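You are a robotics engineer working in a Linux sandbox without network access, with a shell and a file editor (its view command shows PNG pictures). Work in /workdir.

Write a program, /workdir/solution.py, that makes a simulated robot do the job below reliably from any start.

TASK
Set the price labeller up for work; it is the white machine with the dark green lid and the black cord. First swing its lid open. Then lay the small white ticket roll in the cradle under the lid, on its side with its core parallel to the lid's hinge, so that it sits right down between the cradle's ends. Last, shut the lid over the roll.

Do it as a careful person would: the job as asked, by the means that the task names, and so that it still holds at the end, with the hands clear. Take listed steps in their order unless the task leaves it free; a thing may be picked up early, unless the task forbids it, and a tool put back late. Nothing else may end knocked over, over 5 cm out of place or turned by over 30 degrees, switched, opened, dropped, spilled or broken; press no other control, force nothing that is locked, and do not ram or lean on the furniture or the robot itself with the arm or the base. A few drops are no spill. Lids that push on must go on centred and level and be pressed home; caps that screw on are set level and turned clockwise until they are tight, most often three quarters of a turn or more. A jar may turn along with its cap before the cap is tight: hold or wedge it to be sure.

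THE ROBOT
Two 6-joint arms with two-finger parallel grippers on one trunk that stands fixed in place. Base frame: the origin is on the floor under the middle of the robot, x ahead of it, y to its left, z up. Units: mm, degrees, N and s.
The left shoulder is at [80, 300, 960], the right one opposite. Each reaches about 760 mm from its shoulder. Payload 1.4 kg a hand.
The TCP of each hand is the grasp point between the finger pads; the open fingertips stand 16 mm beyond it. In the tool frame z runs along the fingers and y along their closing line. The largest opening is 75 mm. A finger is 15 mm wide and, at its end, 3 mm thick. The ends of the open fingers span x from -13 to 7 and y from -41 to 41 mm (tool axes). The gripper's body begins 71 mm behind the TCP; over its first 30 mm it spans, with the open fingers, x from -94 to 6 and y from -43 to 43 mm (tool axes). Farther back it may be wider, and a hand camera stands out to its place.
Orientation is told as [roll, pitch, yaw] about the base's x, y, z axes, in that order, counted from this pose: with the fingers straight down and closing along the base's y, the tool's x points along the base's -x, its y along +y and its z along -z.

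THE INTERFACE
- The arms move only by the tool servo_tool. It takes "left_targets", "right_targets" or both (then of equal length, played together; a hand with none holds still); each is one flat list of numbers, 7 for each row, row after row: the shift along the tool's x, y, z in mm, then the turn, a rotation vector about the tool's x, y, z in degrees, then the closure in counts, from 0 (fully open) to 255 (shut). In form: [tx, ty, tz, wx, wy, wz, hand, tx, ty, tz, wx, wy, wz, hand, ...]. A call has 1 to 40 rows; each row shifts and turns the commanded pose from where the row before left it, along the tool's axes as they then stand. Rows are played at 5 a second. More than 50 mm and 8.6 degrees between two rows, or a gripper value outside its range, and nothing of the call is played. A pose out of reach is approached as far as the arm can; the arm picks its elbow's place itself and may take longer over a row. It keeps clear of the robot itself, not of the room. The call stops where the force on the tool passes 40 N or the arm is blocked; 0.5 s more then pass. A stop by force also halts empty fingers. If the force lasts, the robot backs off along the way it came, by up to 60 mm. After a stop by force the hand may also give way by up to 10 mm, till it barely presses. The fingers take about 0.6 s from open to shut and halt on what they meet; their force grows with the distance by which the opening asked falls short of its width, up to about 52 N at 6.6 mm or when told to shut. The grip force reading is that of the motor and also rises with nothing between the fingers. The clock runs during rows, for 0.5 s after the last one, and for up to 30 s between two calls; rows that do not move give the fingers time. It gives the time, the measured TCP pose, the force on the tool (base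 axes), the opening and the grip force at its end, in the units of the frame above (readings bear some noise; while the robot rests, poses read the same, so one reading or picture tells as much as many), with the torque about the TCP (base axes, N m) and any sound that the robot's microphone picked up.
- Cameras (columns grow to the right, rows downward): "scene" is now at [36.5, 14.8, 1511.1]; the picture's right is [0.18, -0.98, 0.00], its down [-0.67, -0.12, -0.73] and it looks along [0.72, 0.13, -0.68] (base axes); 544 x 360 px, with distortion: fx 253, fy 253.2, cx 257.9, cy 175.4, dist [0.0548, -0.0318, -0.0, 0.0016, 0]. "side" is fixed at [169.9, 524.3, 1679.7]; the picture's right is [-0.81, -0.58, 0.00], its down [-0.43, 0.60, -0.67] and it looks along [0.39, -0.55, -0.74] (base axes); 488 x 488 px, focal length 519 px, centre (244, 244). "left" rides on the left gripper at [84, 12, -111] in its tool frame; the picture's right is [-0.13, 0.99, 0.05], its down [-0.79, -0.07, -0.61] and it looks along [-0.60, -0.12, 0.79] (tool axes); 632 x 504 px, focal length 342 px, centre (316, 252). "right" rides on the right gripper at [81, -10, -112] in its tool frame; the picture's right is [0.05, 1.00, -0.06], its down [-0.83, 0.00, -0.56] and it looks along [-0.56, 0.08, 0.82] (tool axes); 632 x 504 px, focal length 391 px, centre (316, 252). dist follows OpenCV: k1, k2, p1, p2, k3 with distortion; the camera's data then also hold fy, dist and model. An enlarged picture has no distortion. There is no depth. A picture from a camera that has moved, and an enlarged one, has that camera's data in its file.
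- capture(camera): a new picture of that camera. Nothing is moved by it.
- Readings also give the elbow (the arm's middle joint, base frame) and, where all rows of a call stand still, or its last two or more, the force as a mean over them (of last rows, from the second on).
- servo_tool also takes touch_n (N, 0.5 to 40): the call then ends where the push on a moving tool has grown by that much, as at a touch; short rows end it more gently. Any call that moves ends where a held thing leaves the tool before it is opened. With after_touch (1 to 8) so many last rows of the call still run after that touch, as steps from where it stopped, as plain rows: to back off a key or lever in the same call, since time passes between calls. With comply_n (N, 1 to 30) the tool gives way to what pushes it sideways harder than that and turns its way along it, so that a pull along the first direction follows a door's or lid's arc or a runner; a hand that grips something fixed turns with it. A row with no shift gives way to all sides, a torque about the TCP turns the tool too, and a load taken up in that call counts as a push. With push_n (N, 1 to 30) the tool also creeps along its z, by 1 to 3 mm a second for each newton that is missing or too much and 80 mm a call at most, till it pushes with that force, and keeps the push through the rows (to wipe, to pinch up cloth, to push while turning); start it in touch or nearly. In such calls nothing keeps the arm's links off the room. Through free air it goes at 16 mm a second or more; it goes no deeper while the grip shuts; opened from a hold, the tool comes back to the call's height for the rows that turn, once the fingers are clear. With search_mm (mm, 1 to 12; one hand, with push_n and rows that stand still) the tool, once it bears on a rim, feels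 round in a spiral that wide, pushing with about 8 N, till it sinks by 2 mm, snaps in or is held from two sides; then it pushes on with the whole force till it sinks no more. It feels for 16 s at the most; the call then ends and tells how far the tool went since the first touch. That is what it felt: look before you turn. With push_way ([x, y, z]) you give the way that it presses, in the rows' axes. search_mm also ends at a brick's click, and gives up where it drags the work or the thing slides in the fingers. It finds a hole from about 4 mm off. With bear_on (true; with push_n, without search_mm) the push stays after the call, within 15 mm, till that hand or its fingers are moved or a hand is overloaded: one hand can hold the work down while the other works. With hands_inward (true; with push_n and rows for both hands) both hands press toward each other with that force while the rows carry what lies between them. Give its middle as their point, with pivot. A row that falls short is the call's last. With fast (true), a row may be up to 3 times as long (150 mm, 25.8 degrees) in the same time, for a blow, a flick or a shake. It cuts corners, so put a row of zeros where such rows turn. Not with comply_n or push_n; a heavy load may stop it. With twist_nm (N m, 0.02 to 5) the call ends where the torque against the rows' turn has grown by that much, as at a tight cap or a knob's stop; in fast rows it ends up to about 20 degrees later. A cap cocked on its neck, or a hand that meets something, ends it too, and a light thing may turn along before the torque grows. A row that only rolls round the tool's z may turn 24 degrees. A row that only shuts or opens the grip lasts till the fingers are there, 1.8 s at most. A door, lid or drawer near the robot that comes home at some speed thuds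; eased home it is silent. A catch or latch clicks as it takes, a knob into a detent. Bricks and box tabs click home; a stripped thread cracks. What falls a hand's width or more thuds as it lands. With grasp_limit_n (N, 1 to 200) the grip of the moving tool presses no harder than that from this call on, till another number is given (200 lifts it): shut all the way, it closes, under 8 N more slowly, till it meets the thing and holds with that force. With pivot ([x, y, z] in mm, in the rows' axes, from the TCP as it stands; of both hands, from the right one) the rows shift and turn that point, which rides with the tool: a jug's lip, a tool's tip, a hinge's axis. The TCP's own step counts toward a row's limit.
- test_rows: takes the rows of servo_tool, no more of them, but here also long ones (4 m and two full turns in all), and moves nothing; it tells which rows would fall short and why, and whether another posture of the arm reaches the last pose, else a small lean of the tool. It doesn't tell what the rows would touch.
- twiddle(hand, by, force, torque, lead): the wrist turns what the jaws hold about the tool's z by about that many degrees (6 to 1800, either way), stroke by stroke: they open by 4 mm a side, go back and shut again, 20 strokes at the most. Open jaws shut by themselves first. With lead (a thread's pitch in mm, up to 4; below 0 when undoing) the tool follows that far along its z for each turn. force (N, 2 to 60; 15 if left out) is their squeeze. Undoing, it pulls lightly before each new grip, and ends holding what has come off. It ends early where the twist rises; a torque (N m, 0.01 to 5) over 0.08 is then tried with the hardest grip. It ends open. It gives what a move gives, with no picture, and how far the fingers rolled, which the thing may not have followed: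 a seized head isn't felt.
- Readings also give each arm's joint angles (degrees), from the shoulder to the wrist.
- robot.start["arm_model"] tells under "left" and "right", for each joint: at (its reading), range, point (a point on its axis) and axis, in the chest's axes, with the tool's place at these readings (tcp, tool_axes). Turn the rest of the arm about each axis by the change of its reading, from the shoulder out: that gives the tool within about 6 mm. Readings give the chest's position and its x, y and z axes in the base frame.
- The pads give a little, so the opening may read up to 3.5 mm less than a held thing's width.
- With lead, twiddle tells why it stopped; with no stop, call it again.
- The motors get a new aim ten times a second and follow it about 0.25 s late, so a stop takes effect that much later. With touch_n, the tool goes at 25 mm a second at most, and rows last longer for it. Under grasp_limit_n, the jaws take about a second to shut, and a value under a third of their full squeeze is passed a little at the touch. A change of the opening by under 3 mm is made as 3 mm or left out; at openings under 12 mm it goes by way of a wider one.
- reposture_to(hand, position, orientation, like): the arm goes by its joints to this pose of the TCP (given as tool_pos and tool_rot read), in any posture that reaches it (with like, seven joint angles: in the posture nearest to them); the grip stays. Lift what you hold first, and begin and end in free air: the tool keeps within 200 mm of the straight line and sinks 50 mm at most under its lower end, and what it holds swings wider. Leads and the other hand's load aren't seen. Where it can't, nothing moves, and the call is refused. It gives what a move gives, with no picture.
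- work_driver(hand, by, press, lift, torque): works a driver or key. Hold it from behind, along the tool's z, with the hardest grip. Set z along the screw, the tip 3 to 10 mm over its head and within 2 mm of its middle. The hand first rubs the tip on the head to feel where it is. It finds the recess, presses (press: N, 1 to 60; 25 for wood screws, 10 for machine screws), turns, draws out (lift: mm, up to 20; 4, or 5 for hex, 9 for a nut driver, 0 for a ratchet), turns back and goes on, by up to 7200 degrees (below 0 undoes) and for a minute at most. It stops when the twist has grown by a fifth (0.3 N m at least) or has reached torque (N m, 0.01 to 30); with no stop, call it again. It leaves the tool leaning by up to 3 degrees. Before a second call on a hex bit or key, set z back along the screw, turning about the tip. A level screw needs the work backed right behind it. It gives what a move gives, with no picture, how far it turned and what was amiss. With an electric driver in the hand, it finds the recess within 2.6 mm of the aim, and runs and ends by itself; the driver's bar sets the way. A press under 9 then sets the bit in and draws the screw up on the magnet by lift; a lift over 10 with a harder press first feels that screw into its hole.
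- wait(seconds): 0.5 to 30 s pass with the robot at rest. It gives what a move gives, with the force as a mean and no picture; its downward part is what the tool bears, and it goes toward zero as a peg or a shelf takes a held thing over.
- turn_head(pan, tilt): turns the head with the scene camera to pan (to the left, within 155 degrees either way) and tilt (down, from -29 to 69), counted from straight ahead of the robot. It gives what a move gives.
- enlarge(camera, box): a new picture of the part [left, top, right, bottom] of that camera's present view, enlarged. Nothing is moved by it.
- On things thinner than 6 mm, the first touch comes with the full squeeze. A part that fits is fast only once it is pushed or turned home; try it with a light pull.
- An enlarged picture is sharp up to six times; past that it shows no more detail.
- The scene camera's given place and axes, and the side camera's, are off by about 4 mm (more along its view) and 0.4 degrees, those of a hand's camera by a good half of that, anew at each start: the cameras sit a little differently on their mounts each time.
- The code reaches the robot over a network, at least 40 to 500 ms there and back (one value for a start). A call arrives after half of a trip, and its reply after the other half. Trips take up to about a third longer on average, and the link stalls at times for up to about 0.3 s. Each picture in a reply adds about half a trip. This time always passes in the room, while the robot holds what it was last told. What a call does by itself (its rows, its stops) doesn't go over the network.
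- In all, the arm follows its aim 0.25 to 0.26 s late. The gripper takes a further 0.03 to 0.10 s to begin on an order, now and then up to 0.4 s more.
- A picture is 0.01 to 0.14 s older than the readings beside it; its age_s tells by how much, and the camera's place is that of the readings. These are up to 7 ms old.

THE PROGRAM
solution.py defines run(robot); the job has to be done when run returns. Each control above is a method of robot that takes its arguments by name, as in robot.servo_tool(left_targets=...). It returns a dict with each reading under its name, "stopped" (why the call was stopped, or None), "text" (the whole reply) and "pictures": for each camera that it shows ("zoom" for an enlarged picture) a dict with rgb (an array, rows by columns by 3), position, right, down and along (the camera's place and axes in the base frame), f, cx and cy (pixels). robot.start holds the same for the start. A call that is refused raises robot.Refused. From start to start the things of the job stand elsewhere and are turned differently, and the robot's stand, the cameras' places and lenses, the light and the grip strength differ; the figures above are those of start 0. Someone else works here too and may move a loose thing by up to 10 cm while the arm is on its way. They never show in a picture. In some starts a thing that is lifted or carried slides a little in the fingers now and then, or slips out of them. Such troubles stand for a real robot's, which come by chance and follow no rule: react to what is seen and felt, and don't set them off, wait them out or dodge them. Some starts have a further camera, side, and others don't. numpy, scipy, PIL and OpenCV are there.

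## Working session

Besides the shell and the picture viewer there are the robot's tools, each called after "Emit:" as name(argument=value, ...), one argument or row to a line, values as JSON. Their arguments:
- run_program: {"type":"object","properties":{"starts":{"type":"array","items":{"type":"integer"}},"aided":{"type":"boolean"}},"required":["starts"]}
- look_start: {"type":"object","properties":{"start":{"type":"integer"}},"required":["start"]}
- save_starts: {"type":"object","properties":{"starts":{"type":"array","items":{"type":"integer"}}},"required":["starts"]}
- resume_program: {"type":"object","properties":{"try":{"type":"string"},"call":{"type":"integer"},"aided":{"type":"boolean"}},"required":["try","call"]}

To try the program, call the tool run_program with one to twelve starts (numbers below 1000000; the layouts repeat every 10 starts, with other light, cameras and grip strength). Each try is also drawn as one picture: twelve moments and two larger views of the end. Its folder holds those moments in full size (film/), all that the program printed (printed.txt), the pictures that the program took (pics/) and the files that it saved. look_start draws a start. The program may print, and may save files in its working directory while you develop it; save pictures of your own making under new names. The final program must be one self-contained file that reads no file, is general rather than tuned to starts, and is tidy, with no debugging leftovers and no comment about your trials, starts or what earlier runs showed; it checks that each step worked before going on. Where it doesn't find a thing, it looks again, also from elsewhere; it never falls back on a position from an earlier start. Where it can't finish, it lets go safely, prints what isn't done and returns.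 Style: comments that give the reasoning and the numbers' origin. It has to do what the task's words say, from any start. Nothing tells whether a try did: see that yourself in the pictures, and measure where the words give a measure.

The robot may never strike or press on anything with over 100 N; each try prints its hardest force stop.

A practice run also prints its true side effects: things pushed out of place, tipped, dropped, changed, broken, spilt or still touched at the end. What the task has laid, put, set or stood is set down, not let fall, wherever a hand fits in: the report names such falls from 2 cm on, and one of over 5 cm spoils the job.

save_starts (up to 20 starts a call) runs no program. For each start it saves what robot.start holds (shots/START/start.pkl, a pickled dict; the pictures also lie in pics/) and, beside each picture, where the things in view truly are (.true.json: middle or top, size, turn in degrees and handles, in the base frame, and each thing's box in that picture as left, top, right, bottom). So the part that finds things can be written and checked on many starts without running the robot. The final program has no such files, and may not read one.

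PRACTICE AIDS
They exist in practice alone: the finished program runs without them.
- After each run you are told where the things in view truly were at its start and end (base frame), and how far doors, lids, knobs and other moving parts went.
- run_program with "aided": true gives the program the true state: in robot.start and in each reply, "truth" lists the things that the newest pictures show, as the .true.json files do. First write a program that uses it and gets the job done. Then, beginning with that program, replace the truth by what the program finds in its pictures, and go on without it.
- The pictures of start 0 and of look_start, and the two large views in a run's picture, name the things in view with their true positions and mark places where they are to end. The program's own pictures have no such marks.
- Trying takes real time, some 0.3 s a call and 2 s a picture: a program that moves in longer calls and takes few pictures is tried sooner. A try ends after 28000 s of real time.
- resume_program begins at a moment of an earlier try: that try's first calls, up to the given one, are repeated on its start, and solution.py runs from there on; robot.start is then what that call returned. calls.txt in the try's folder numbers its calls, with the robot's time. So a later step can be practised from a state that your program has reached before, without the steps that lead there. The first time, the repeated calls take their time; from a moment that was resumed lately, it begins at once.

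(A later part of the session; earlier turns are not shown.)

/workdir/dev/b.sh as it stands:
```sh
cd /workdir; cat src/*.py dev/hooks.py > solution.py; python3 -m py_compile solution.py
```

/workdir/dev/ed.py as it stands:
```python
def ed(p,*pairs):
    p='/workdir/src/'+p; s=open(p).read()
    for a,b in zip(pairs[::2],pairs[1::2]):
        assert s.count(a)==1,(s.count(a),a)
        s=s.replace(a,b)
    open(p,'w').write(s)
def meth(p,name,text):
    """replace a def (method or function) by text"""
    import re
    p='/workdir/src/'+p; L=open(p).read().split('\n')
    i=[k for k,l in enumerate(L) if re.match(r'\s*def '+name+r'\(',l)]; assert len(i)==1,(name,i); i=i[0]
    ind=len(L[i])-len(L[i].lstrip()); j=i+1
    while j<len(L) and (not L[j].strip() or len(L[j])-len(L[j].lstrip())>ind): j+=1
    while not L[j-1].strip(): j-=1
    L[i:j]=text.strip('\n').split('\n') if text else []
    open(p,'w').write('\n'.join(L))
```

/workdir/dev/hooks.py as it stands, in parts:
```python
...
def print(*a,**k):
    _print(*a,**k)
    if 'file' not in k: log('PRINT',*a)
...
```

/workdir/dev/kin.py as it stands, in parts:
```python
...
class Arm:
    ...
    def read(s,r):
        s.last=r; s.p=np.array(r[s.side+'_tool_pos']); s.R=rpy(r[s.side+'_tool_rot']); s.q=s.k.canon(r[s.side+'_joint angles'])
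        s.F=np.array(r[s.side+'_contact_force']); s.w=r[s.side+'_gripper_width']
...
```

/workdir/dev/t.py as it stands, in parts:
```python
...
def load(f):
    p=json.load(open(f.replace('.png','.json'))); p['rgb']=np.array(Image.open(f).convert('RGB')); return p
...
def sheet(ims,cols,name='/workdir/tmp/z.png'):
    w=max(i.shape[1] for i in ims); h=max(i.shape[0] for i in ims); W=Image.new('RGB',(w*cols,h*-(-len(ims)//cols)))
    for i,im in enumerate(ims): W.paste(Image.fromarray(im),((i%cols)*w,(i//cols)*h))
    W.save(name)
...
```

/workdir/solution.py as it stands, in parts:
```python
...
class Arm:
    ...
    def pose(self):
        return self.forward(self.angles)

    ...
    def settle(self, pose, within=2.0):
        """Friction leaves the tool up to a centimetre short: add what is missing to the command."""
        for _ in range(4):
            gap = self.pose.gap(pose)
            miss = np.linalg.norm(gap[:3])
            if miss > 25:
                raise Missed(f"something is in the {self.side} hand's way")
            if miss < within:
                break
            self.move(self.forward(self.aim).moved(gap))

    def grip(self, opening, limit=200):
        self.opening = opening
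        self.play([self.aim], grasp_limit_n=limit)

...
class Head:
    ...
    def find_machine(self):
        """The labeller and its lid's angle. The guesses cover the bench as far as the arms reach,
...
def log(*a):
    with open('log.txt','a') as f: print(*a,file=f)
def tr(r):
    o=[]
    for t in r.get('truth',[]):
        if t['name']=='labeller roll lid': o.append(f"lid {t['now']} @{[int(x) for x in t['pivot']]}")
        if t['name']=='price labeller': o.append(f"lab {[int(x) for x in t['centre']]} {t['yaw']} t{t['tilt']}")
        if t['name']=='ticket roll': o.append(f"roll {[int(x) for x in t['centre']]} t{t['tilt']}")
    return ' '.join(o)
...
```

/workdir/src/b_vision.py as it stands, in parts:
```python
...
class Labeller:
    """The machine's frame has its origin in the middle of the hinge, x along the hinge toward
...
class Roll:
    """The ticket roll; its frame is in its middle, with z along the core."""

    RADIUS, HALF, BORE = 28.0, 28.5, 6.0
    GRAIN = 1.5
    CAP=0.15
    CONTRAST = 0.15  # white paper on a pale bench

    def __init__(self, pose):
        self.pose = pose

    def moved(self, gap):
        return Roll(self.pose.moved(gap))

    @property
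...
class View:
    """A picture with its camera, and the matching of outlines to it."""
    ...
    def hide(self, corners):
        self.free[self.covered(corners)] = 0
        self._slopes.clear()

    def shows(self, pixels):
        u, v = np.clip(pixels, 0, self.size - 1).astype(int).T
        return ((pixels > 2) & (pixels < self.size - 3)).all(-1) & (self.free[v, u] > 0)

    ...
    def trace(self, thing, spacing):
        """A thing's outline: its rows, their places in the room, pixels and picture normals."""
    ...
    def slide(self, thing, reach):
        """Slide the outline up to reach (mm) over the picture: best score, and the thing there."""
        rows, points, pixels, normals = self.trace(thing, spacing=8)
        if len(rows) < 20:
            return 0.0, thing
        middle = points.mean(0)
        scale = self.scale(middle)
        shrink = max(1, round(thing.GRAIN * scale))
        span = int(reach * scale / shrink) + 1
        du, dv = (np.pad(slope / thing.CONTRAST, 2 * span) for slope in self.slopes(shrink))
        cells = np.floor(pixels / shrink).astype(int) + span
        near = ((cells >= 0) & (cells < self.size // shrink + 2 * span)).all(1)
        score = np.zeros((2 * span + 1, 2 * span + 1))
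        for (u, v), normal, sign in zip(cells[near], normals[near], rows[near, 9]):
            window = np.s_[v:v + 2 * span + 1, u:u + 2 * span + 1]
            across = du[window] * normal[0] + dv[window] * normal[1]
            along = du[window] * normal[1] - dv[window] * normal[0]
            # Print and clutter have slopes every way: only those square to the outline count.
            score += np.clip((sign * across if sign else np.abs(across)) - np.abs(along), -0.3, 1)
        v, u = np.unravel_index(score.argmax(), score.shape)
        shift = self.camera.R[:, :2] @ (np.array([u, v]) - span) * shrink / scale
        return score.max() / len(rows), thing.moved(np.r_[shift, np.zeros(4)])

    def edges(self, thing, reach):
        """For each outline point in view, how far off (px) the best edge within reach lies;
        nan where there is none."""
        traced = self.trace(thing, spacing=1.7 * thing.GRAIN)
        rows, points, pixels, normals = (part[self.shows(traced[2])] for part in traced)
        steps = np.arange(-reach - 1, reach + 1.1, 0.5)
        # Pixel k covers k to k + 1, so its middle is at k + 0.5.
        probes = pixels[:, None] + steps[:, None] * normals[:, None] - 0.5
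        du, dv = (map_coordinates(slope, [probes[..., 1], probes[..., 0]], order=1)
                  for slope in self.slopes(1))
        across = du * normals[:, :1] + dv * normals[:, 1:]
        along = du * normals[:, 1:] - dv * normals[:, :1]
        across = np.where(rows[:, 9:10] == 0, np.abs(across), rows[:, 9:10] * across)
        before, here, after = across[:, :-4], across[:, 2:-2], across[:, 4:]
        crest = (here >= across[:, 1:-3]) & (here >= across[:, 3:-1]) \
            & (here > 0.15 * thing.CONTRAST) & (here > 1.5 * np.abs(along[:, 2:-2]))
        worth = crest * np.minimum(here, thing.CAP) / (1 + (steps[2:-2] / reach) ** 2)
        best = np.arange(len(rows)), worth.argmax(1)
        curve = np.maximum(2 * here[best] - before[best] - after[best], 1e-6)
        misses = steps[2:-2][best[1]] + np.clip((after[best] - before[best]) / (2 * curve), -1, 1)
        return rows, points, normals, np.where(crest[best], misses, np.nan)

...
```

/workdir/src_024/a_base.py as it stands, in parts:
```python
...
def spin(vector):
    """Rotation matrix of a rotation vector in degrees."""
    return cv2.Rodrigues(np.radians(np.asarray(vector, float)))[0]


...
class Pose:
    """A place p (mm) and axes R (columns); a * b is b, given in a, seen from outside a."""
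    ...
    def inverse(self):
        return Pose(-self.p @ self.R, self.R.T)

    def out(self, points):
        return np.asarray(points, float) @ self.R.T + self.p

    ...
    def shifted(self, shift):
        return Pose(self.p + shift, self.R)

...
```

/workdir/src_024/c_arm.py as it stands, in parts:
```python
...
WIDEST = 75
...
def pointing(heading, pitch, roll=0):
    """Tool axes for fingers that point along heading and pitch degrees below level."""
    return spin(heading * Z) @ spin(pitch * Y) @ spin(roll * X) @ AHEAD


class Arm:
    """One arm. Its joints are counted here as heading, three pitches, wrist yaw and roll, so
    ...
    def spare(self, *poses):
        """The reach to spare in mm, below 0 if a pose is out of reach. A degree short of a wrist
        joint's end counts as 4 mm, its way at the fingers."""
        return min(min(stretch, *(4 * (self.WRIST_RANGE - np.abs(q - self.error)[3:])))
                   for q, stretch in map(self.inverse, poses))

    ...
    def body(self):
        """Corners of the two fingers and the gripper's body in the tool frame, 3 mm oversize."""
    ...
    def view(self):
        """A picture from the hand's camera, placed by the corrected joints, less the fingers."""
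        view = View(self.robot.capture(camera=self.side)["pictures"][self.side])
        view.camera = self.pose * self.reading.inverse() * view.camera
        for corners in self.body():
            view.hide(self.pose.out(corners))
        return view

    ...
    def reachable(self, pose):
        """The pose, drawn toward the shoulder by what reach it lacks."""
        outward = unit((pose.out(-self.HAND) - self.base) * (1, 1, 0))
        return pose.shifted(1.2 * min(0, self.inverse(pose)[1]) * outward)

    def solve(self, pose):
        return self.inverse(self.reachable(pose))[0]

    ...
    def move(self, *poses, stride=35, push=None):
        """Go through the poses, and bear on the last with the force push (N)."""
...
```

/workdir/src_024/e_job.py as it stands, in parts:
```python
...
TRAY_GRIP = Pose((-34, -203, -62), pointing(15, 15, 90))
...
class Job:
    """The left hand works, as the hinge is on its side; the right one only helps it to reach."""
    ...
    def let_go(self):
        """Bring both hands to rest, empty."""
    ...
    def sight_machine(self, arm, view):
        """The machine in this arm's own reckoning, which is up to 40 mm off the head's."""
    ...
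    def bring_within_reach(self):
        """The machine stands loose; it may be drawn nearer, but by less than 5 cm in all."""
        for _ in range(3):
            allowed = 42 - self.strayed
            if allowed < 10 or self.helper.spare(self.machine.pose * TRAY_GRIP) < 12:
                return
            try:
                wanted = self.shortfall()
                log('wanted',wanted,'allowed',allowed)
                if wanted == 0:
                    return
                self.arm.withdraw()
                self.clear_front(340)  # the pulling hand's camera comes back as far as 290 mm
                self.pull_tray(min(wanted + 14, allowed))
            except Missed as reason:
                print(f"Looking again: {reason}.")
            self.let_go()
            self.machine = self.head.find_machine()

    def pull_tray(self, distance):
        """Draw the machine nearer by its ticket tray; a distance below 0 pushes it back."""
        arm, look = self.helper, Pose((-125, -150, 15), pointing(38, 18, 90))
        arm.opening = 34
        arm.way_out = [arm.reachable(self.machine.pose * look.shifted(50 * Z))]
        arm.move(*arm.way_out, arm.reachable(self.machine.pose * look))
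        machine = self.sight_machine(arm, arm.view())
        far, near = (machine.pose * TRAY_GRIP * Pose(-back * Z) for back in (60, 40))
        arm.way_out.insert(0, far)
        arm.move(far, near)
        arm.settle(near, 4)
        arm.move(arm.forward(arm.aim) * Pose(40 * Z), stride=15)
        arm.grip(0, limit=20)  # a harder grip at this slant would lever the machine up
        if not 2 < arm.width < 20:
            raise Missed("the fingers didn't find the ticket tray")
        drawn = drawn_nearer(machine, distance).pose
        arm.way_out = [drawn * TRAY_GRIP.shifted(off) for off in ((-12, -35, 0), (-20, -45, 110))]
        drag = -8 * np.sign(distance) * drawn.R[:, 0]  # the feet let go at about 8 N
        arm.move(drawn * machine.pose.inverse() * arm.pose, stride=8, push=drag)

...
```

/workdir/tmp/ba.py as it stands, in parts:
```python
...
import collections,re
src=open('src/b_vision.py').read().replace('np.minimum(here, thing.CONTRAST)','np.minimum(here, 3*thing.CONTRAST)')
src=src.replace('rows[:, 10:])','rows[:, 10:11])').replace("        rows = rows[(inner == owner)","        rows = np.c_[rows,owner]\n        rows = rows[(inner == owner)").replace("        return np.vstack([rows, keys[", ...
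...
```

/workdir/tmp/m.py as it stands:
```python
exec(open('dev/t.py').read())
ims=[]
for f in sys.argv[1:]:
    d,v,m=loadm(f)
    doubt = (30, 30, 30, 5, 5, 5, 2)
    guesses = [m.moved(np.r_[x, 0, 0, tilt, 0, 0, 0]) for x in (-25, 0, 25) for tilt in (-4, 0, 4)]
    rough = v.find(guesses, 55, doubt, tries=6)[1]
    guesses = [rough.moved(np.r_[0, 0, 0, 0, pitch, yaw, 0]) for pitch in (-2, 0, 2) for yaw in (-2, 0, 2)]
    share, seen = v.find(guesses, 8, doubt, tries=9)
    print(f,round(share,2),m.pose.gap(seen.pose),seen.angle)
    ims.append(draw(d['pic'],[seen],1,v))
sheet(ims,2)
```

```bash
cd /workdir && python3 - <<'E'
exec(open('dev/ed.py').read())
ed('b_vision.py',"thing.CAP","thing.CONTRAST","    CAP=1.5\n","","    CAP=0.15\n","")
E
cat > tmp/look.py <<'E'
exec(open('dev/t.py').read())
class R: pass
ims=[]
for st in ('024_start2445','024_start2334','024_start2112'):
  pic=load(f'runs/{st}/pics/000_right.png')
  r=R(); r.start=pickle.load(open('shots/0/start.pkl','rb')); r.start['pictures']['right']=pic
  arm=Arm(r,'right'); arm.width=75
  for tcp,h,p in (((-175,-190,35),43,30),((-165,-170,45),40,34),((-190,-150,60),34,32)):
    v=View(pic); look=Pose(tcp,pointing(h-arm.outlook,p,90)); v.camera=look*arm.reading.inverse()*v.camera
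    for c in arm.body(): v.hide(look.out(c))
    m=Labeller(Pose(),10); px=v.trace(m,2)[2]
    im=np.full((504,632,3),255,np.uint8); im[v.free==0]=180
    for q in px: cv2.circle(im,tuple(int(x) for x in q),2,(0,0,0),-1)
    ims.append(cv2.resize(im,None,fx=.6,fy=.6,interpolation=cv2.INTER_AREA))
    M=Pose((765,106,968),spin(2*Z))
    print(st,round(arm.outlook,1),v.camera.p,round(v.shows(px).mean(),2),arm.spare(M*look),arm.solve(M*look),arm.solve(M*TRAY_GRIP))
sheet(ims,3)
E
python3 tmp/look.py
```

```text
024_start2445 -4.2 [-305.3 -206.    82.3] 0.95 76.19952716527882 [ 8.6 35.7 78.  13.6 34.3 66.8] [ 11.9  62.   69.  -25.9   5.   88.7]
024_start2445 -4.2 [-293.5 -176.7   99.2] 0.92 55.47760196622056 [11.7 38.3 68.7 22.3 28.  69. ] [ 11.9  62.   69.  -25.9   5.   88.7]
024_start2445 -4.2 [-319.9 -144.4  110.8] 0.93 87.36714835743066 [15.8 28.8 82.5 13.2 20.6 76.4] [ 11.9  62.   69.  -25.9   5.   88.7]
024_start2334 1.3 [-299.3 -199.9   76.8] 0.97 89.79137791106024 [ 9.6 32.6 83.5  8.8 29.  71.3] [ 11.9  62.   69.  -25.9   5.   88.7]
024_start2334 1.3 [-287.2 -171.4   93.7] 0.94 67.33997032563684 [12.8 35.2 74.2 18.  22.8 73.5] [ 11.9  62.   69.  -25.9   5.   88.7]
024_start2334 1.3 [-313.1 -139.5  105.3] 0.95 96.64162611661715 [17.2 26.6 86.1 10.5 14.7 80.5] [ 11.9  62.   69.  -25.9   5.   88.7]
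024_start2112 -6.4 [-350.1 -245.   -17.8] 0.9 70.38262567492751 [ 8.3 37.  75.5 15.8 36.3 64.9] [ 11.9  62.   69.  -25.9   5.   88.7]
024_start2112 -6.4 [-345.  -218.2    3.2] 0.82 50.350129753438125 [11.4 39.7 66.2 24.3 30.  67.1] [ 11.9  62.   69.  -25.9   5.   88.7]
024_start2112 -6.4 [-372.8 -178.1   12.7] 0.92 83.22120748774734 [15.3 29.8 80.9 14.4 22.8 74.8] [ 11.9  62.   69.  -25.9   5.   88.7]
```

View /workdir/tmp/z.png

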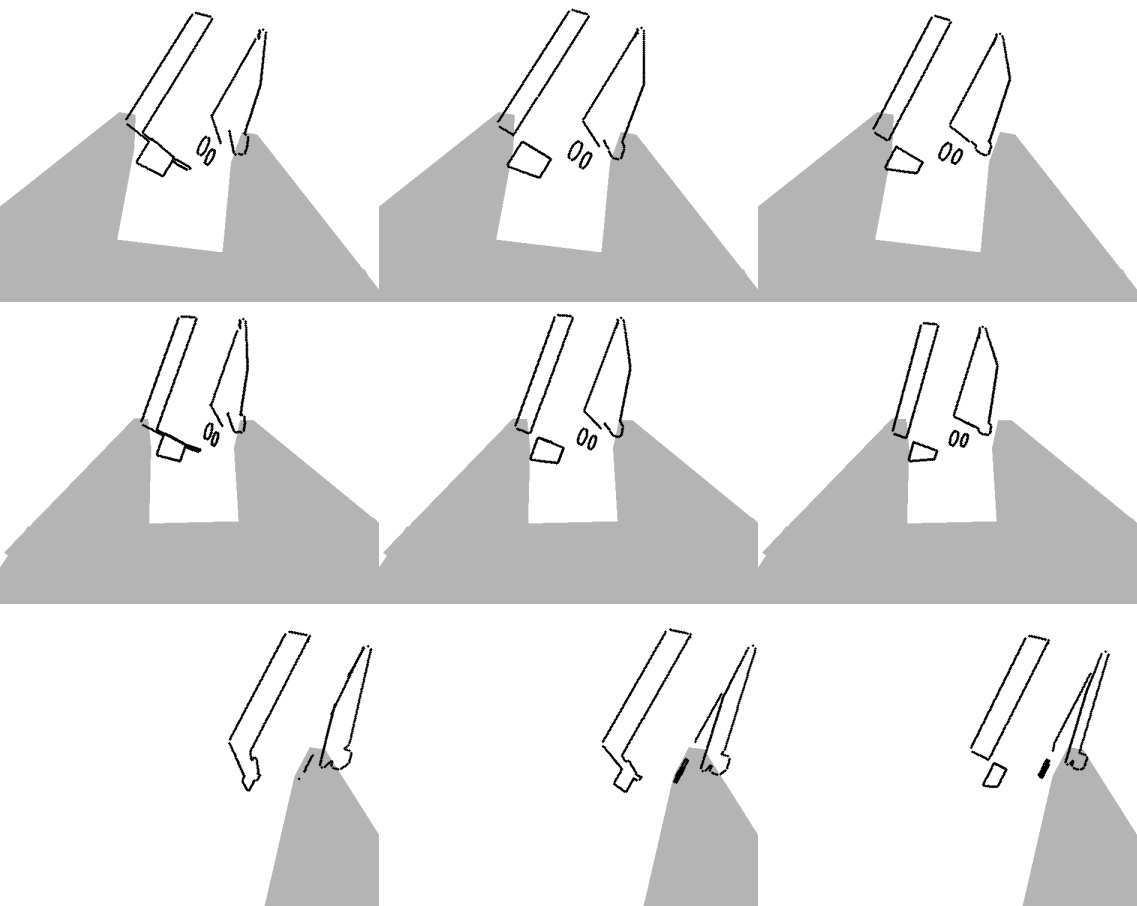

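```bash
cd /workdir && python3 - <<'E'
exec(open('dev/ed.py').read())
ed('e_job.py','''        arm, look = self.helper, Pose((-125, -150, 15), pointing(38, 18, 90))
        arm.opening = 34
        arm.way_out = [arm.reachable(self.machine.pose * look.shifted(50 * Z))]
        arm.move(*arm.way_out, arm.reachable(self.machine.pose * look))
        machine = self.sight_machine(arm, arm.view())
''','''        arm = self.helper
        # From here the hinge is just in the picture, and the tray shows between the open fingers.
        look = Pose((-165, -135, 55), pointing(31 - arm.outlook, 33, 90))
        arm.opening = WIDEST
        arm.way_out = [arm.reachable(self.machine.pose * look)]
        arm.move(*arm.way_out)
        machine = self.sight_machine(arm, arm.view())
        arm.opening = 34
''')
E
sh dev/b.sh
```

```text
(no output)
```

Emit:
run_program(
  starts=[2445,3005,3012,3019,3023],
)

```text
start 2445: the program ran to its end; ended at 208 s after 114 calls; force stops 0; side effects: none; picture: runs/025_start2445/film.png
truly, at the start (base frame, mm): labeller roll lid middle [768.0, 42.0, 980.0], turned to 10.1 degrees (shut 0.0, open 105.0); ticket roll middle [504.0, -40.0, 891.0], turned 85.0 degrees; delivery note middle [646.0, -195.0, 863.0], turned -87.0 degrees; right bench drawer middle [471.0, 67.0, 743.0], slid to 0.0 (shut 0.0, open 330.0); boxed bulb middle [686.0, 579.0, 920.0], turned -18.0 degrees; ink pad middle [840.0, -254.0, 871.0], turned -79.0 degrees; print key middle [742.0, -47.0, 964.0], slid to -0.0 (shut 0.0, open 2.0)
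truly, at the end (base frame, mm): labeller roll lid middle [739.0, 62.0, 968.0], turned to -0.0 degrees (shut 0.0, open 105.0); ticket roll middle [741.0, 62.0, 926.0], turned -100.0 degrees; delivery note middle [646.0, -195.0, 863.0], turned -87.0 degrees; boxed bulb middle [686.0, 579.0, 920.0], turned -18.0 degrees; print key middle [690.0, -16.0, 964.0], slid to -0.0 (shut 0.0, open 2.0); clear key middle [744.0, -28.0, 964.0], slid to -0.0 (shut 0.0, open 2.0); ink pad middle [840.0, -254.0, 871.0], turned -79.0 degrees
truly, parts that move: labeller roll lid turns from 0 (shut) to 105 (open) degrees: 10.1 at the start, -0 to 105 on the way, -0 at the end; right bench drawer slides from 0 (shut) to 330 (open) mm: 0 at the start, 0 to 0 on the way, 0 at the end; print key slides from 0 (shut) to 2 (open) mm: -0 at the start, -0 to -0 on the way, -0 at the end; clear key slides from 0 (shut) to 2 (open) mm: -0 at the start, -0 to -0 on the way, -0 at the end; surface spray trigger turns from 0 (shut) to 20 (open) degrees: -0 at the start, -0 to -0 on the way, -0 at the end
Looking again: stopped in row 12 (right hand): the held thing left the tool; the commanded pose is now the measured one.

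start 3005: the program ran to its end; ended at 175 s after 96 calls; force stops 0; side effects: none; picture: runs/025_start3005/film.png
truly, at the start (base frame, mm): labeller roll lid middle [768.0, 42.0, 980.0], turned to 10.1 degrees (shut 0.0, open 105.0); ticket roll middle [504.0, -40.0, 891.0], turned 85.0 degrees; delivery note middle [646.0, -195.0, 863.0], turned -87.0 degrees; right bench drawer middle [471.0, 67.0, 743.0], slid to 0.0 (shut 0.0, open 330.0); boxed bulb middle [686.0, 579.0, 920.0], turned -18.0 degrees; ink pad middle [840.0, -254.0, 871.0], turned -79.0 degrees; print key middle [742.0, -47.0, 964.0], slid to -0.0 (shut 0.0, open 2.0)
truly, at the end (base frame, mm): labeller roll lid middle [740.0, 64.0, 968.0], turned to -0.0 degrees (shut 0.0, open 105.0); ticket roll middle [746.0, 66.0, 926.0], turned 77.0 degrees; delivery note middle [646.0, -195.0, 863.0], turned -87.0 degrees; boxed bulb middle [686.0, 579.0, 920.0], turned -18.0 degrees; toilet gel cap middle [714.0, 676.0, 1057.0], turned -117.0 degrees; toilet gel bottle middle [714.0, 676.0, 957.0], turned -117.0 degrees; print key middle [692.0, -13.0, 964.0], slid to -0.0 (shut 0.0, open 2.0); clear key middle [745.0, -26.0, 964.0], slid to -0.0 (shut 0.0, open 2.0)
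truly, parts that move: labeller roll lid turns from 0 (shut) to 105 (open) degrees: 10.1 at the start, -0 to 105 on the way, -0 at the end; right bench drawer slides from 0 (shut) to 330 (open) mm: 0 at the start, 0 to 0 on the way, 0 at the end; print key slides from 0 (shut) to 2 (open) mm: -0 at the start, -0 to -0 on the way, -0 at the end; clear key slides from 0 (shut) to 2 (open) mm: -0 at the start, -0 to -0 on the way, -0 at the end; surface spray trigger turns from 0 (shut) to 20 (open) degrees: -0 at the start, -0 to -0 on the way, -0 at the end

start 3012: the program ran to its end; ended at 145 s after 81 calls; force stops 0; side effects: none; picture: runs/025_start3012/film.png
truly, at the start (base frame, mm): labeller roll lid middle [757.0, 22.0, 992.0], turned to 16.8 degrees (shut 0.0, open 105.0); ticket roll middle [490.0, -1.0, 895.0], turned 79.0 degrees; labeller roll bay top [757.0, 22.0, 902.0], turned -1.0 degrees; right bench drawer middle [462.0, 64.0, 748.0], slid to 0.0 (shut 0.0, open 330.0); delivery note middle [621.0, -209.0, 867.0], turned -91.0 degrees; ink pad middle [785.0, -258.0, 875.0], turned -79.0 degrees
truly, at the end (base frame, mm): labeller roll lid middle [734.0, 30.0, 973.0], turned to -0.0 degrees (shut 0.0, open 105.0); ticket roll middle [726.0, 31.0, 930.0], turned -102.0 degrees; delivery note middle [621.0, -209.0, 867.0], turned -91.0 degrees; print key middle [687.0, -49.0, 969.0], slid to -0.0 (shut 0.0, open 2.0); ink pad middle [785.0, -258.0, 875.0], turned -79.0 degrees; toilet gel cap middle [686.0, 721.0, 1062.0], turned -164.0 degrees; clear key middle [741.0, -60.0, 969.0], slid to -0.0 (shut 0.0, open 2.0); boxed bulb middle [802.0, 533.0, 924.0], turned -64.0 degrees; toilet gel bottle middle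 [686.0, 721.0, 961.0], turned -164.0 degrees
truly, parts that move: labeller roll lid turns from 0 (shut) to 105 (open) degrees: 16.8 at the start, -0 to 105 on the way, -0 at the end; right bench drawer slides from 0 (shut) to 330 (open) mm: 0 at the start, 0 to 0 on the way, 0 at the end; print key slides from 0 (shut) to 2 (open) mm: -0 at the start, -0 to -0 on the way, -0 at the end; clear key slides from 0 (shut) to 2 (open) mm: -0 at the start, -0 to -0 on the way, -0 at the end; surface spray trigger turns from 0 (shut) to 20 (open) degrees: -0 at the start, -0 to -0 on the way, -0 at the end

start 3019: the program ran to its end; ended at 164 s after 84 calls; force stops 0; side effects: none; picture: runs/025_start3019/film.png
truly, at the start (base frame, mm): labeller roll lid middle [773.0, 14.0, 967.0], turned to -0.0 degrees (shut 0.0, open 105.0); ticket roll middle [487.0, 0.0, 890.0], turned 66.0 degrees; delivery note middle [616.0, -200.0, 862.0], turned -97.0 degrees; right bench drawer middle [484.0, 87.0, 742.0], slid to 0.0 (shut 0.0, open 330.0); ink pad middle [779.0, -255.0, 870.0], turned -95.0 degrees; print key middle [734.0, -69.0, 963.0], slid to -0.0 (shut 0.0, open 2.0)
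truly, at the end (base frame, mm): labeller roll lid middle [750.0, 23.0, 967.0], turned to -0.0 degrees (shut 0.0, open 105.0); ticket roll middle [762.0, 21.0, 924.0], turned 77.0 degrees; delivery note middle [616.0, -200.0, 862.0], turned -97.0 degrees; print key middle [692.0, -48.0, 963.0], slid to -0.0 (shut 0.0, open 2.0); ink pad middle [779.0, -255.0, 870.0], turned -95.0 degrees; clear key middle [744.0, -67.0, 963.0], slid to -0.0 (shut 0.0, open 2.0)
truly, parts that move: labeller roll lid turns from 0 (shut) to 105 (open) degrees: -0 at the start, -0 to 105 on the way, -0 at the end; right bench drawer slides from 0 (shut) to 330 (open) mm: 0 at the start, 0 to 0 on the way, 0 at the end; print key slides from 0 (shut) to 2 (open) mm: -0 at the start, -0 to -0 on the way, -0 at the end; clear key slides from 0 (shut) to 2 (open) mm: -0 at the start, -0 to -0 on the way, -0 at the end; surface spray trigger turns from 0 (shut) to 20 (open) degrees: -0 at the start, -0 to -0 on the way, -0 at the end

start 3023: the program ran to its end; ended at 156 s after 84 calls; force stops 0; side effects: none; picture: runs/025_start3023/film.png
truly, at the start (base frame, mm): labeller roll lid middle [772.0, 138.0, 973.0], turned to -0.0 degrees (shut 0.0, open 105.0); ticket roll middle [480.0, 130.0, 895.0], turned -54.0 degrees; right bench drawer middle [482.0, 210.0, 748.0], slid to 0.0 (shut 0.0, open 330.0); delivery note middle [614.0, -76.0, 867.0], turned -96.0 degrees; print key middle [732.0, 55.0, 969.0], slid to -0.0 (shut 0.0, open 2.0)
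truly, at the end (base frame, mm): labeller roll lid middle [764.0, 140.0, 973.0], turned to -0.0 degrees (shut 0.0, open 105.0); ticket roll middle [766.0, 139.0, 930.0], turned -99.0 degrees; delivery note middle [614.0, -76.0, 867.0], turned -96.0 degrees; right bench drawer middle [482.0, 210.0, 748.0], slid to 0.0 (shut 0.0, open 330.0)
truly, parts that move: labeller roll lid turns from 0 (shut) to 105 (open) degrees: -0 at the start, -0 to 105 on the way, -0 at the end; right bench drawer slides from 0 (shut) to 330 (open) mm: 0 at the start, 0 to 0 on the way, 0 at the end; print key slides from 0 (shut) to 2 (open) mm: -0 at the start, -0 to -0 on the way, -0 at the end; clear key slides from 0 (shut) to 2 (open) mm: -0 at the start, -0 to -0 on the way, -0 at the end; surface spray trigger turns from 0 (shut) to 20 (open) degrees: -0 at the start, -0 to -0 on the way, -0 at the end
```

```bash
cd /workdir && python3 dev/s.py 025 | cut -c1-420; for d in runs/025*; do echo $d; grep -A2 -E "^r .*(pull_tray)" $d/log.txt | grep -E "pull_tray|sight|->" | cut -c1-150; done; python3 tmp/m.py runs/025_start{2445,3005,3012,3019}/m02.pkl
```

```text
025_start2445 H(764,105,2)10 m93 want40/42 ROLL(502,-41) r92 r93 aside m84 tray w11.1 STOP[move<pull_tray: the held thing left the too] !!stopped in row 12 (right hand): the held thing left the tool; the commanded pose is now the measured one. STOP[again:: the held thing left the too] H(759,114,-4)10 m95 want20/27 m85 tray w11.1 H(753,120,-11)9 m95 want2/10 m76 tray w9.9 H9 m93 d-8 H106 ROLL(428,196) r91 r96 h90 m97 
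025_start3005 H(757,107,2)10 m93 want34/42 ROLL(497,-41) r94 r94 aside m81 tray w10.9 H(751,123,-8)10 m93 want6/19 m79 tray w11.0 H(748,127,-13)9 m93 d-8 H106 ROLL(429,193) r94 r88 h91(2,0,4°) m97 sink16 h98 sink15 dz4 H106 b99(5,-63,-0.01) m95 press20 click H0 !!END strayed 36
025_start3012 H(753,81,-1)17 m93 want22/42 ROLL(486,-5) r89 r92 aside m82 tray w10.5 H(742,89,-12)17 m94 want0/14 m92 d-8 H106 ROLL(450,198) r95 r93 h97 m95 sink15 h97 sink15 dz3 STOP[grip<lay_roll:l 110.2 grip<lay_roll at [69] H106 b97(-7,-67,-0.01) m89 press20 click H0 !!END strayed 28
025_start3019 H(783,79,-6)-0 m94 want42/42 ROLL(490,-1) r80 r78 aside m88 tray w10.3 H(768,86,-19)0 m90 d-8 tug11 H(775,85,-20)107 ROLL(434,192) r86 r85 h87 m95 sink23 h96 sink22 dz7 H107 b96(12,-64,0.11) m90 press20 click H0 !!END strayed 32
025_start3023 H(777,202,-6)-0 m89 want2/42 ROLL(478,127) r68 r74 aside m92 tray w10.2 H(774,203,-10)-0 m88 want0/33 m87 d-8 tug11 H106 ROLL(448,259) r76 r77 h94 m91 sink16 h95 sink14 dz8 H106 b93(2,-66,-0.01) m92 press20 click H-0 !!END strayed 9
runs/025_start2445
r 41.9 move<pull_tray at [ 603.4  -41.3 1024.4] lag [-1.1 -4.8  0.4] F [-9.5 -2.9 -2.5] w 75.0 
sight 0.84 [  6.1  -0.8 -30.2  -1.1   4.7  -1.1] 10.6
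   -> [781.4 113.5 970.4] [-4.6  0.7 -0.9]
r 44.6 move<pull_tray at [ 715.8 -100.1  923.5] lag [-3.2  1.5  4.8] F [-7.9 -2.8  2.6] w 34.5 
r 47.0 move<pull_tray at [758.7 -93.3 911.2] lag [-0.4  0.6  7.5] F [-12.5  -3.8   2.4] w 34.5 
r 49.0 grip<pull_tray at [758.6 -92.9 907.2] lag [-0.5  0.1  4.6] F [-7.9 -2.   0.4] w 11.1 
r 52.3 move<pull_tray at [691.7 -69.6 903.1] lag [0. 0. 0.] F [ 0.  -0.1 -0.1] w 0.0  stopped in row 12 (right hand): the held thing left the tool; th
r 75.1 move<pull_tray at [ 583.6  -13.6 1024.7] lag [-1.7 -4.  -0.2] F [-7.1 -4.3 -1.6] w 75.0 
sight 0.85 [16.4  9.   2.3  0.2 -0.   0.3] 10.5
   -> [776.3 121.3 971.2] [-4.5  0.4 -0.9]
r 77.7 move<pull_tray at [688.5 -83.5 923.5] lag [-2.8  3.   3.6] F [-7.8 -2.2  2.1] w 34.5 
r 79.8 move<pull_tray at [730.8 -80.1 911.5] lag [-1.1  2.8  5.7] F [-8.3 -1.8  1.9] w 34.5 
r 81.8 grip<pull_tray at [730.  -80.3 906.8] lag [-1.7  2.   2. ] F [-5.8 -0.7  0.5] w 11.1 
r 85.1 move<pull_tray at [692.1 -63.6 908.1] lag [ 24.6 -28.6  21.2] F [11.6 -0.5 -0.4] w 9.0 
r 105.8 move<pull_tray at [ 565.5   15.1 1024.2] lag [-0.  -3.9 -0.2] F [-1.3 -0.8 -0.2] w 75.0 
sight 0.76 [17.3  6.6  3.9  0.4 -0.4  0.1] 10.0
   -> [769.7 125.1 969.3] [-4.   0.2 -1. ]
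r 108.6 move<pull_tray at [656.2 -70.5 919.3] lag [-3.5  0.2  1.3] F [-7.8 -1.6  2.2] w 34.2 
r 109.8 move<pull_tray at [696.5 -67.6 913.5] lag [-1.5  0.2  6. ] F [-9.3 -3.2  2.4] w 34.2 
r 111.9 grip<pull_tray at [695.5 -68.3 905.2] lag [-3.  -0.2 -2.2] F [-7.6 -2.8  0.5] w 9.9 
r 114.3 move<pull_tray at [683.9 -57.2 905.8] lag [ 25.  -27.3  20.5] F [13.1 -0.1  0.9] w 9.0 
runs/025_start3005
r 40.0 move<pull_tray at [ 596.2  -39.2 1023.7] lag [-2.  -4.3  1.1] F [-6.3 -2.5 -1.3] w 75.0 
sight 0.81 [ 16.4  -1.2 -30.3  -1.    3.7  -0.5] 10.3
   -> [784.8 111.7 963.6] [-3.7  0.3 -0.5]
r 42.6 move<pull_tray at [ 720.4 -103.7  919. ] lag [-2.2  0.8  7.2] F [-9.6 -2.7  3.3] w 34.1 
r 44.8 move<pull_tray at [759.7 -94.4 900.6] lag [-1.4 -1.2  6.4] F [-12.3  -3.1   1.3] w 34.1 
r 46.8 grip<pull_tray at [761.  -94.  903.8] lag [ 0.3 -1.  10.2] F [-2.2 -0.7  0.6] w 10.9 
r 50.6 move<pull_tray at [698.6 -72.3 904.3] lag [ 22.9 -24.8  21.8] F [10.  -2.2  0.4] w 7.4 
r 71.1 move<pull_tray at [ 568.     8.9 1022.6] lag [-1.1 -3.3  1. ] F [-7.4 -5.  -2.4] w 74.7 
sight 0.79 [25.8  3.7 -2.8  0.1  0.2 -0.1] 10.1
   -> [777.3 126.8 965. ] [-3.9  0.3 -0.7]
r 73.7 move<pull_tray at [673.8 -73.2 916.3] lag [-2.9  0.8  2.7] F [-6.5 -1.6  1.7] w 34.2 
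r 75.8 move<pull_tray at [716.8 -70.2 905.8] lag [-1.3  0.7  6.3] F [-9.2 -2.3  2.4] w 34.2 
r 78.1 grip<pull_tray at [715.7 -69.3 902.9] lag [-1.9  0.6  3.9] F [-6.8 -1.9  1.1] w 11.0 
r 80.9 move<pull_tray at [691.6 -55.2 904.2] lag [ 24.9 -30.4  21.5] F [14.4  0.   0.4] w 9.9 
runs/025_start3012
r 39.5 move<pull_tray at [ 583.7  -54.2 1024.3] lag [-1.6 -3.7  0.3] F [-5.5 -2.1 -0.3] w 74.9 
sight 0.82 [-2.8 14.1 21.6  0.2 -2.8  1.9] 17.1
   -> [750.8  85.4 974.1] [ 2.4 -1.2  1.6]
r 42.2 move<pull_tray at [ 670.6 -124.1  926.8] lag [-4.1  1.7  4.3] F [-8.9 -1.8  1.7] w 34.3 
r 44.2 move<pull_tray at [ 713.9 -117.8  913.1] lag [-2.3  1.2  5.9] F [-8.1 -1.8  1.6] w 34.3 
r 46.2 grip<pull_tray at [ 714.1 -119.2  910.6] lag [-1.8  0.4  4. ] F [-10.2  -1.5   0.9] w 10.5 
r 49.6 move<pull_tray at [660.7 -95.  912.1] lag [ 20.1 -22.2  22.7] F [ 9.9 -0.2 -0.6] w 9.4 
runs/025_start3019
r 45.5 move<pull_tray at [ 603.3  -42.9 1027.8] lag [-0.9 -6.2  1.8] F [-7.6 -4.4 -1.6] w 75.0 
sight 0.88 [-6.3  9.9  0.9  0.9 -0.9  1.8] -0.0
   -> [780.3  77.2 962.4] [ 1.2 -1.8  0.6]
r 48.7 move<pull_tray at [ 684.8 -126.7  917.5] lag [-0.9 -0.7  7.3] F [-7.5 -1.6  1.6] w 33.6 
r 51.2 move<pull_tray at [ 724.5 -119.5  899.6] lag [-0.1  1.3  7.6] F [-8.7 -2.   2.4] w 33.6 
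r 53.3 grip<pull_tray at [ 726.1 -119.1  902.8] lag [ 1.1  1.6 10.3] F [-6.5 -1.6  1.8] w 10.3 
r 57.4 move<pull_tray at [667.5 -88.6 902.9] lag [ 21.1 -30.2  20.5] F [12.5 -1.5  0.2] w 9.2 
runs/025_start3023
r 42.9 move<pull_tray at [ 597.9   81.4 1038.6] lag [-1.5 -3.   2.6] F [ 0.2 -0.8  0.3] w 75.0 
sight 0.92 [  9.6  -5.6 -19.3   2.3   3.   -2.8] 0.1
   -> [786.2 205.2 971.3] [-2.1  0.4 -4.6]
r 45.8 move<pull_tray at [691.2   2.1 921.6] lag [-2.   1.2  1.4] F [-7.6 -3.6  2.4] w 34.6 
r 47.0 move<pull_tray at [731.7   8.7 915.5] lag [0.5 1.4 5.8] F [-12.4  -5.5   1.7] w 34.6 
r 49.1 grip<pull_tray at [731.1   8.4 908.7] lag [-0.3  1.2 -1.1] F [-1.9 -1.1  0.8] w 10.2 
r 51.8 move<pull_tray at [711.7  19.7 909. ] lag [ 28.6 -34.9  18.7] F [ 9.4 -2.4  0.2] w 9.1 
runs/025_start2445/m02.pkl 0.84 [  6.1  -0.8 -30.2  -1.1   4.7  -1.1] 10.58008606301345
runs/025_start3005/m02.pkl 0.81 [ 16.4  -1.2 -30.3  -1.    3.7  -0.5] 10.268868634217192
runs/025_start3012/m02.pkl 0.82 [-2.8 14.1 21.6  0.2 -2.8  1.9] 17.10482471649391
runs/025_start3019/m02.pkl 0.88 [-6.3  9.9  0.9  0.9 -0.9  1.8] -0.001693292478001613
```

View /workdir/tmp/z.png

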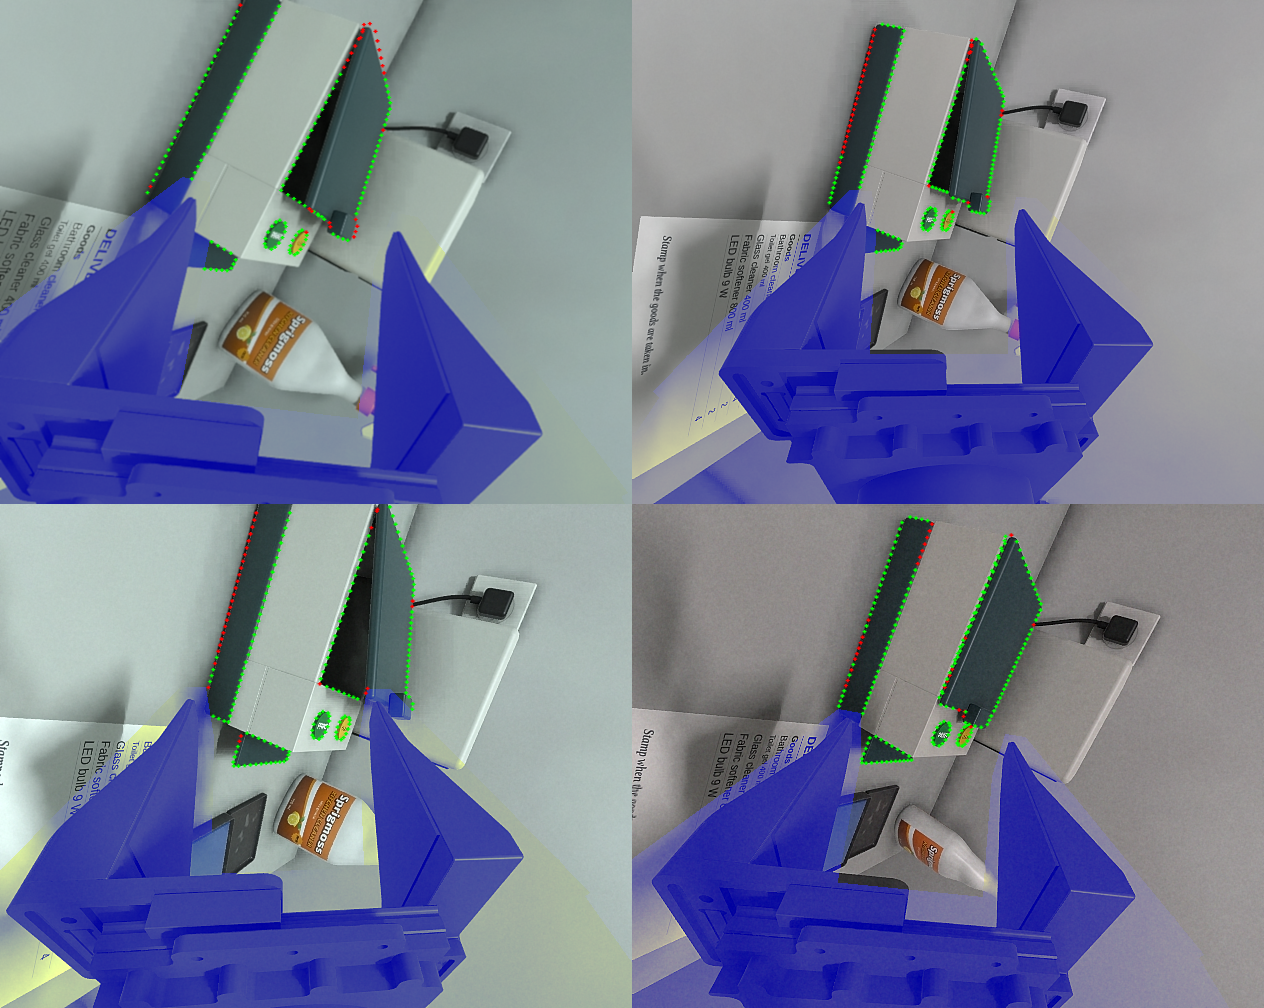

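```bash
cd /workdir && python3 - <<'E'
exec(open('dev/ed.py').read())
ed('e_job.py',"arm.grip(0, limit=20)","arm.grip(0, limit=30)","        for _ in range(3):\n            allowed","        for _ in range(4):\n            allowed")
E
sh dev/b.sh; cat >> solution.py <<'E'
def do(s):
    s.let_go(); s.machine=s.head.find_machine(); s.home=s.machine.pose.out(Labeller.MIDDLE); s.bring_within_reach(); log('PRINT END',s.strayed)
Job.do=do
_g=Arm.grip
def g(s,*a,**k):
    _g(s,*a,**k)
    if s.side=='right': log('TRUTH',tr(s.robot.capture(camera='right')))
Arm.grip=g
E
```

```text
(no output)
```

Emit:
run_program(
  starts=[2445,545,3019],
  aided=true,
)

```text
start 2445: the program ran to its end; ended at 60 s after 36 calls; force stops 0; side effects: none; picture: runs/026_start2445/film.png
truly, at the start (base frame, mm): labeller roll lid middle [768.0, 42.0, 980.0], turned to 10.1 degrees (shut 0.0, open 105.0); ticket roll middle [504.0, -40.0, 891.0], turned 85.0 degrees; delivery note middle [646.0, -195.0, 863.0], turned -87.0 degrees; right bench drawer middle [471.0, 67.0, 743.0], slid to 0.0 (shut 0.0, open 330.0); boxed bulb middle [686.0, 579.0, 920.0], turned -18.0 degrees; ink pad middle [840.0, -254.0, 871.0], turned -79.0 degrees; print key middle [742.0, -47.0, 964.0], slid to -0.0 (shut 0.0, open 2.0)
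truly, at the end (base frame, mm): labeller roll lid middle [737.0, 56.0, 980.0], turned to 9.7 degrees (shut 0.0, open 105.0); ticket roll middle [429.0, 197.0, 891.0], turned 106.0 degrees; delivery note middle [646.0, -195.0, 863.0], turned -87.0 degrees; boxed bulb middle [686.0, 579.0, 920.0], turned -18.0 degrees; print key middle [693.0, -25.0, 964.0], slid to -0.0 (shut 0.0, open 2.0); clear key middle [747.0, -34.0, 964.0], slid to -0.0 (shut 0.0, open 2.0); ink pad middle [840.0, -254.0, 871.0], turned -79.0 degrees
truly, parts that move: labeller roll lid turns from 0 (shut) to 105 (open) degrees: 10.1 at the start, 9.7 to 10.1 on the way, 9.7 at the end; right bench drawer slides from 0 (shut) to 330 (open) mm: 0 at the start, 0 to 0 on the way, 0 at the end; print key slides from 0 (shut) to 2 (open) mm: -0 at the start, -0 to -0 on the way, -0 at the end; clear key slides from 0 (shut) to 2 (open) mm: -0 at the start, -0 to -0 on the way, -0 at the end; surface spray trigger turns from 0 (shut) to 20 (open) degrees: -0 at the start, -0 to -0 on the way, -0 at the end

start 545: the program ran to its end; ended at 62 s after 41 calls; force stops 0; side effects: none; picture: runs/026_start545/film.png
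truly, at the start (base frame, mm): labeller roll lid middle [768.0, 42.0, 980.0], turned to 10.1 degrees (shut 0.0, open 105.0); ticket roll middle [504.0, -40.0, 891.0], turned 85.0 degrees; delivery note middle [646.0, -195.0, 863.0], turned -87.0 degrees; right bench drawer middle [471.0, 67.0, 743.0], slid to 0.0 (shut 0.0, open 330.0); boxed bulb middle [686.0, 579.0, 920.0], turned -18.0 degrees; ink pad middle [840.0, -254.0, 871.0], turned -79.0 degrees; print key middle [742.0, -47.0, 964.0], slid to -0.0 (shut 0.0, open 2.0)
truly, at the end (base frame, mm): labeller roll lid middle [736.0, 55.0, 980.0], turned to 9.7 degrees (shut 0.0, open 105.0); ticket roll middle [431.0, 195.0, 891.0], turned 107.0 degrees; labeller roll bay top [736.0, 57.0, 898.0], turned -9.0 degrees; delivery note middle [646.0, -195.0, 863.0], turned -87.0 degrees; boxed bulb middle [686.0, 579.0, 920.0], turned -18.0 degrees; toilet gel cap middle [714.0, 676.0, 1057.0], turned -117.0 degrees; print key middle [693.0, -27.0, 964.0], slid to -0.0 (shut 0.0, open 2.0); toilet gel bottle middle [714.0, 676.0, 957.0], turned -117.0 degrees; clear key middle [747.0, -35.0, 964.0], slid to -0.0 (shut 0.0, open 2.0)
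truly, parts that move: labeller roll lid turns from 0 (shut) to 105 (open) degrees: 10.1 at the start, 9.7 to 10.1 on the way, 9.7 at the end; right bench drawer slides from 0 (shut) to 330 (open) mm: 0 at the start, 0 to 0 on the way, 0 at the end; print key slides from 0 (shut) to 2 (open) mm: -0 at the start, -0 to -0 on the way, -0 at the end; clear key slides from 0 (shut) to 2 (open) mm: -0 at the start, -0 to -0 on the way, -0 at the end; surface spray trigger turns from 0 (shut) to 20 (open) degrees: -0 at the start, -0 to -0 on the way, -0 at the end

start 3019: the program ran to its end; ended at 70 s after 38 calls; force stops 0; side effects: none; picture: runs/026_start3019/film.png
truly, at the start (base frame, mm): labeller roll lid middle [773.0, 14.0, 967.0], turned to -0.0 degrees (shut 0.0, open 105.0); ticket roll middle [487.0, 0.0, 890.0], turned 66.0 degrees; delivery note middle [616.0, -200.0, 862.0], turned -97.0 degrees; right bench drawer middle [484.0, 87.0, 742.0], slid to 0.0 (shut 0.0, open 330.0); ink pad middle [779.0, -255.0, 870.0], turned -95.0 degrees; print key middle [734.0, -69.0, 963.0], slid to -0.0 (shut 0.0, open 2.0)
truly, at the end (base frame, mm): labeller roll lid middle [742.0, 32.0, 967.0], turned to -0.0 degrees (shut 0.0, open 105.0); ticket roll middle [432.0, 192.0, 890.0], turned 84.0 degrees; labeller roll bay top [743.0, 34.0, 896.0], turned -19.0 degrees; delivery note middle [616.0, -200.0, 862.0], turned -97.0 degrees; print key middle [686.0, -41.0, 963.0], slid to -0.0 (shut 0.0, open 2.0); ink pad middle [779.0, -255.0, 870.0], turned -95.0 degrees; clear key middle [738.0, -58.0, 963.0], slid to -0.0 (shut 0.0, open 2.0)
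truly, parts that move: labeller roll lid turns from 0 (shut) to 105 (open) degrees: -0 at the start, -0 to -0 on the way, -0 at the end; right bench drawer slides from 0 (shut) to 330 (open) mm: 0 at the start, 0 to 0 on the way, 0 at the end; print key slides from 0 (shut) to 2 (open) mm: -0 at the start, -0 to -0 on the way, -0 at the end; clear key slides from 0 (shut) to 2 (open) mm: -0 at the start, -0 to -0 on the way, -0 at the end; surface spray trigger turns from 0 (shut) to 20 (open) degrees: -0 at the start, -0 to -0 on the way, -0 at the end
```

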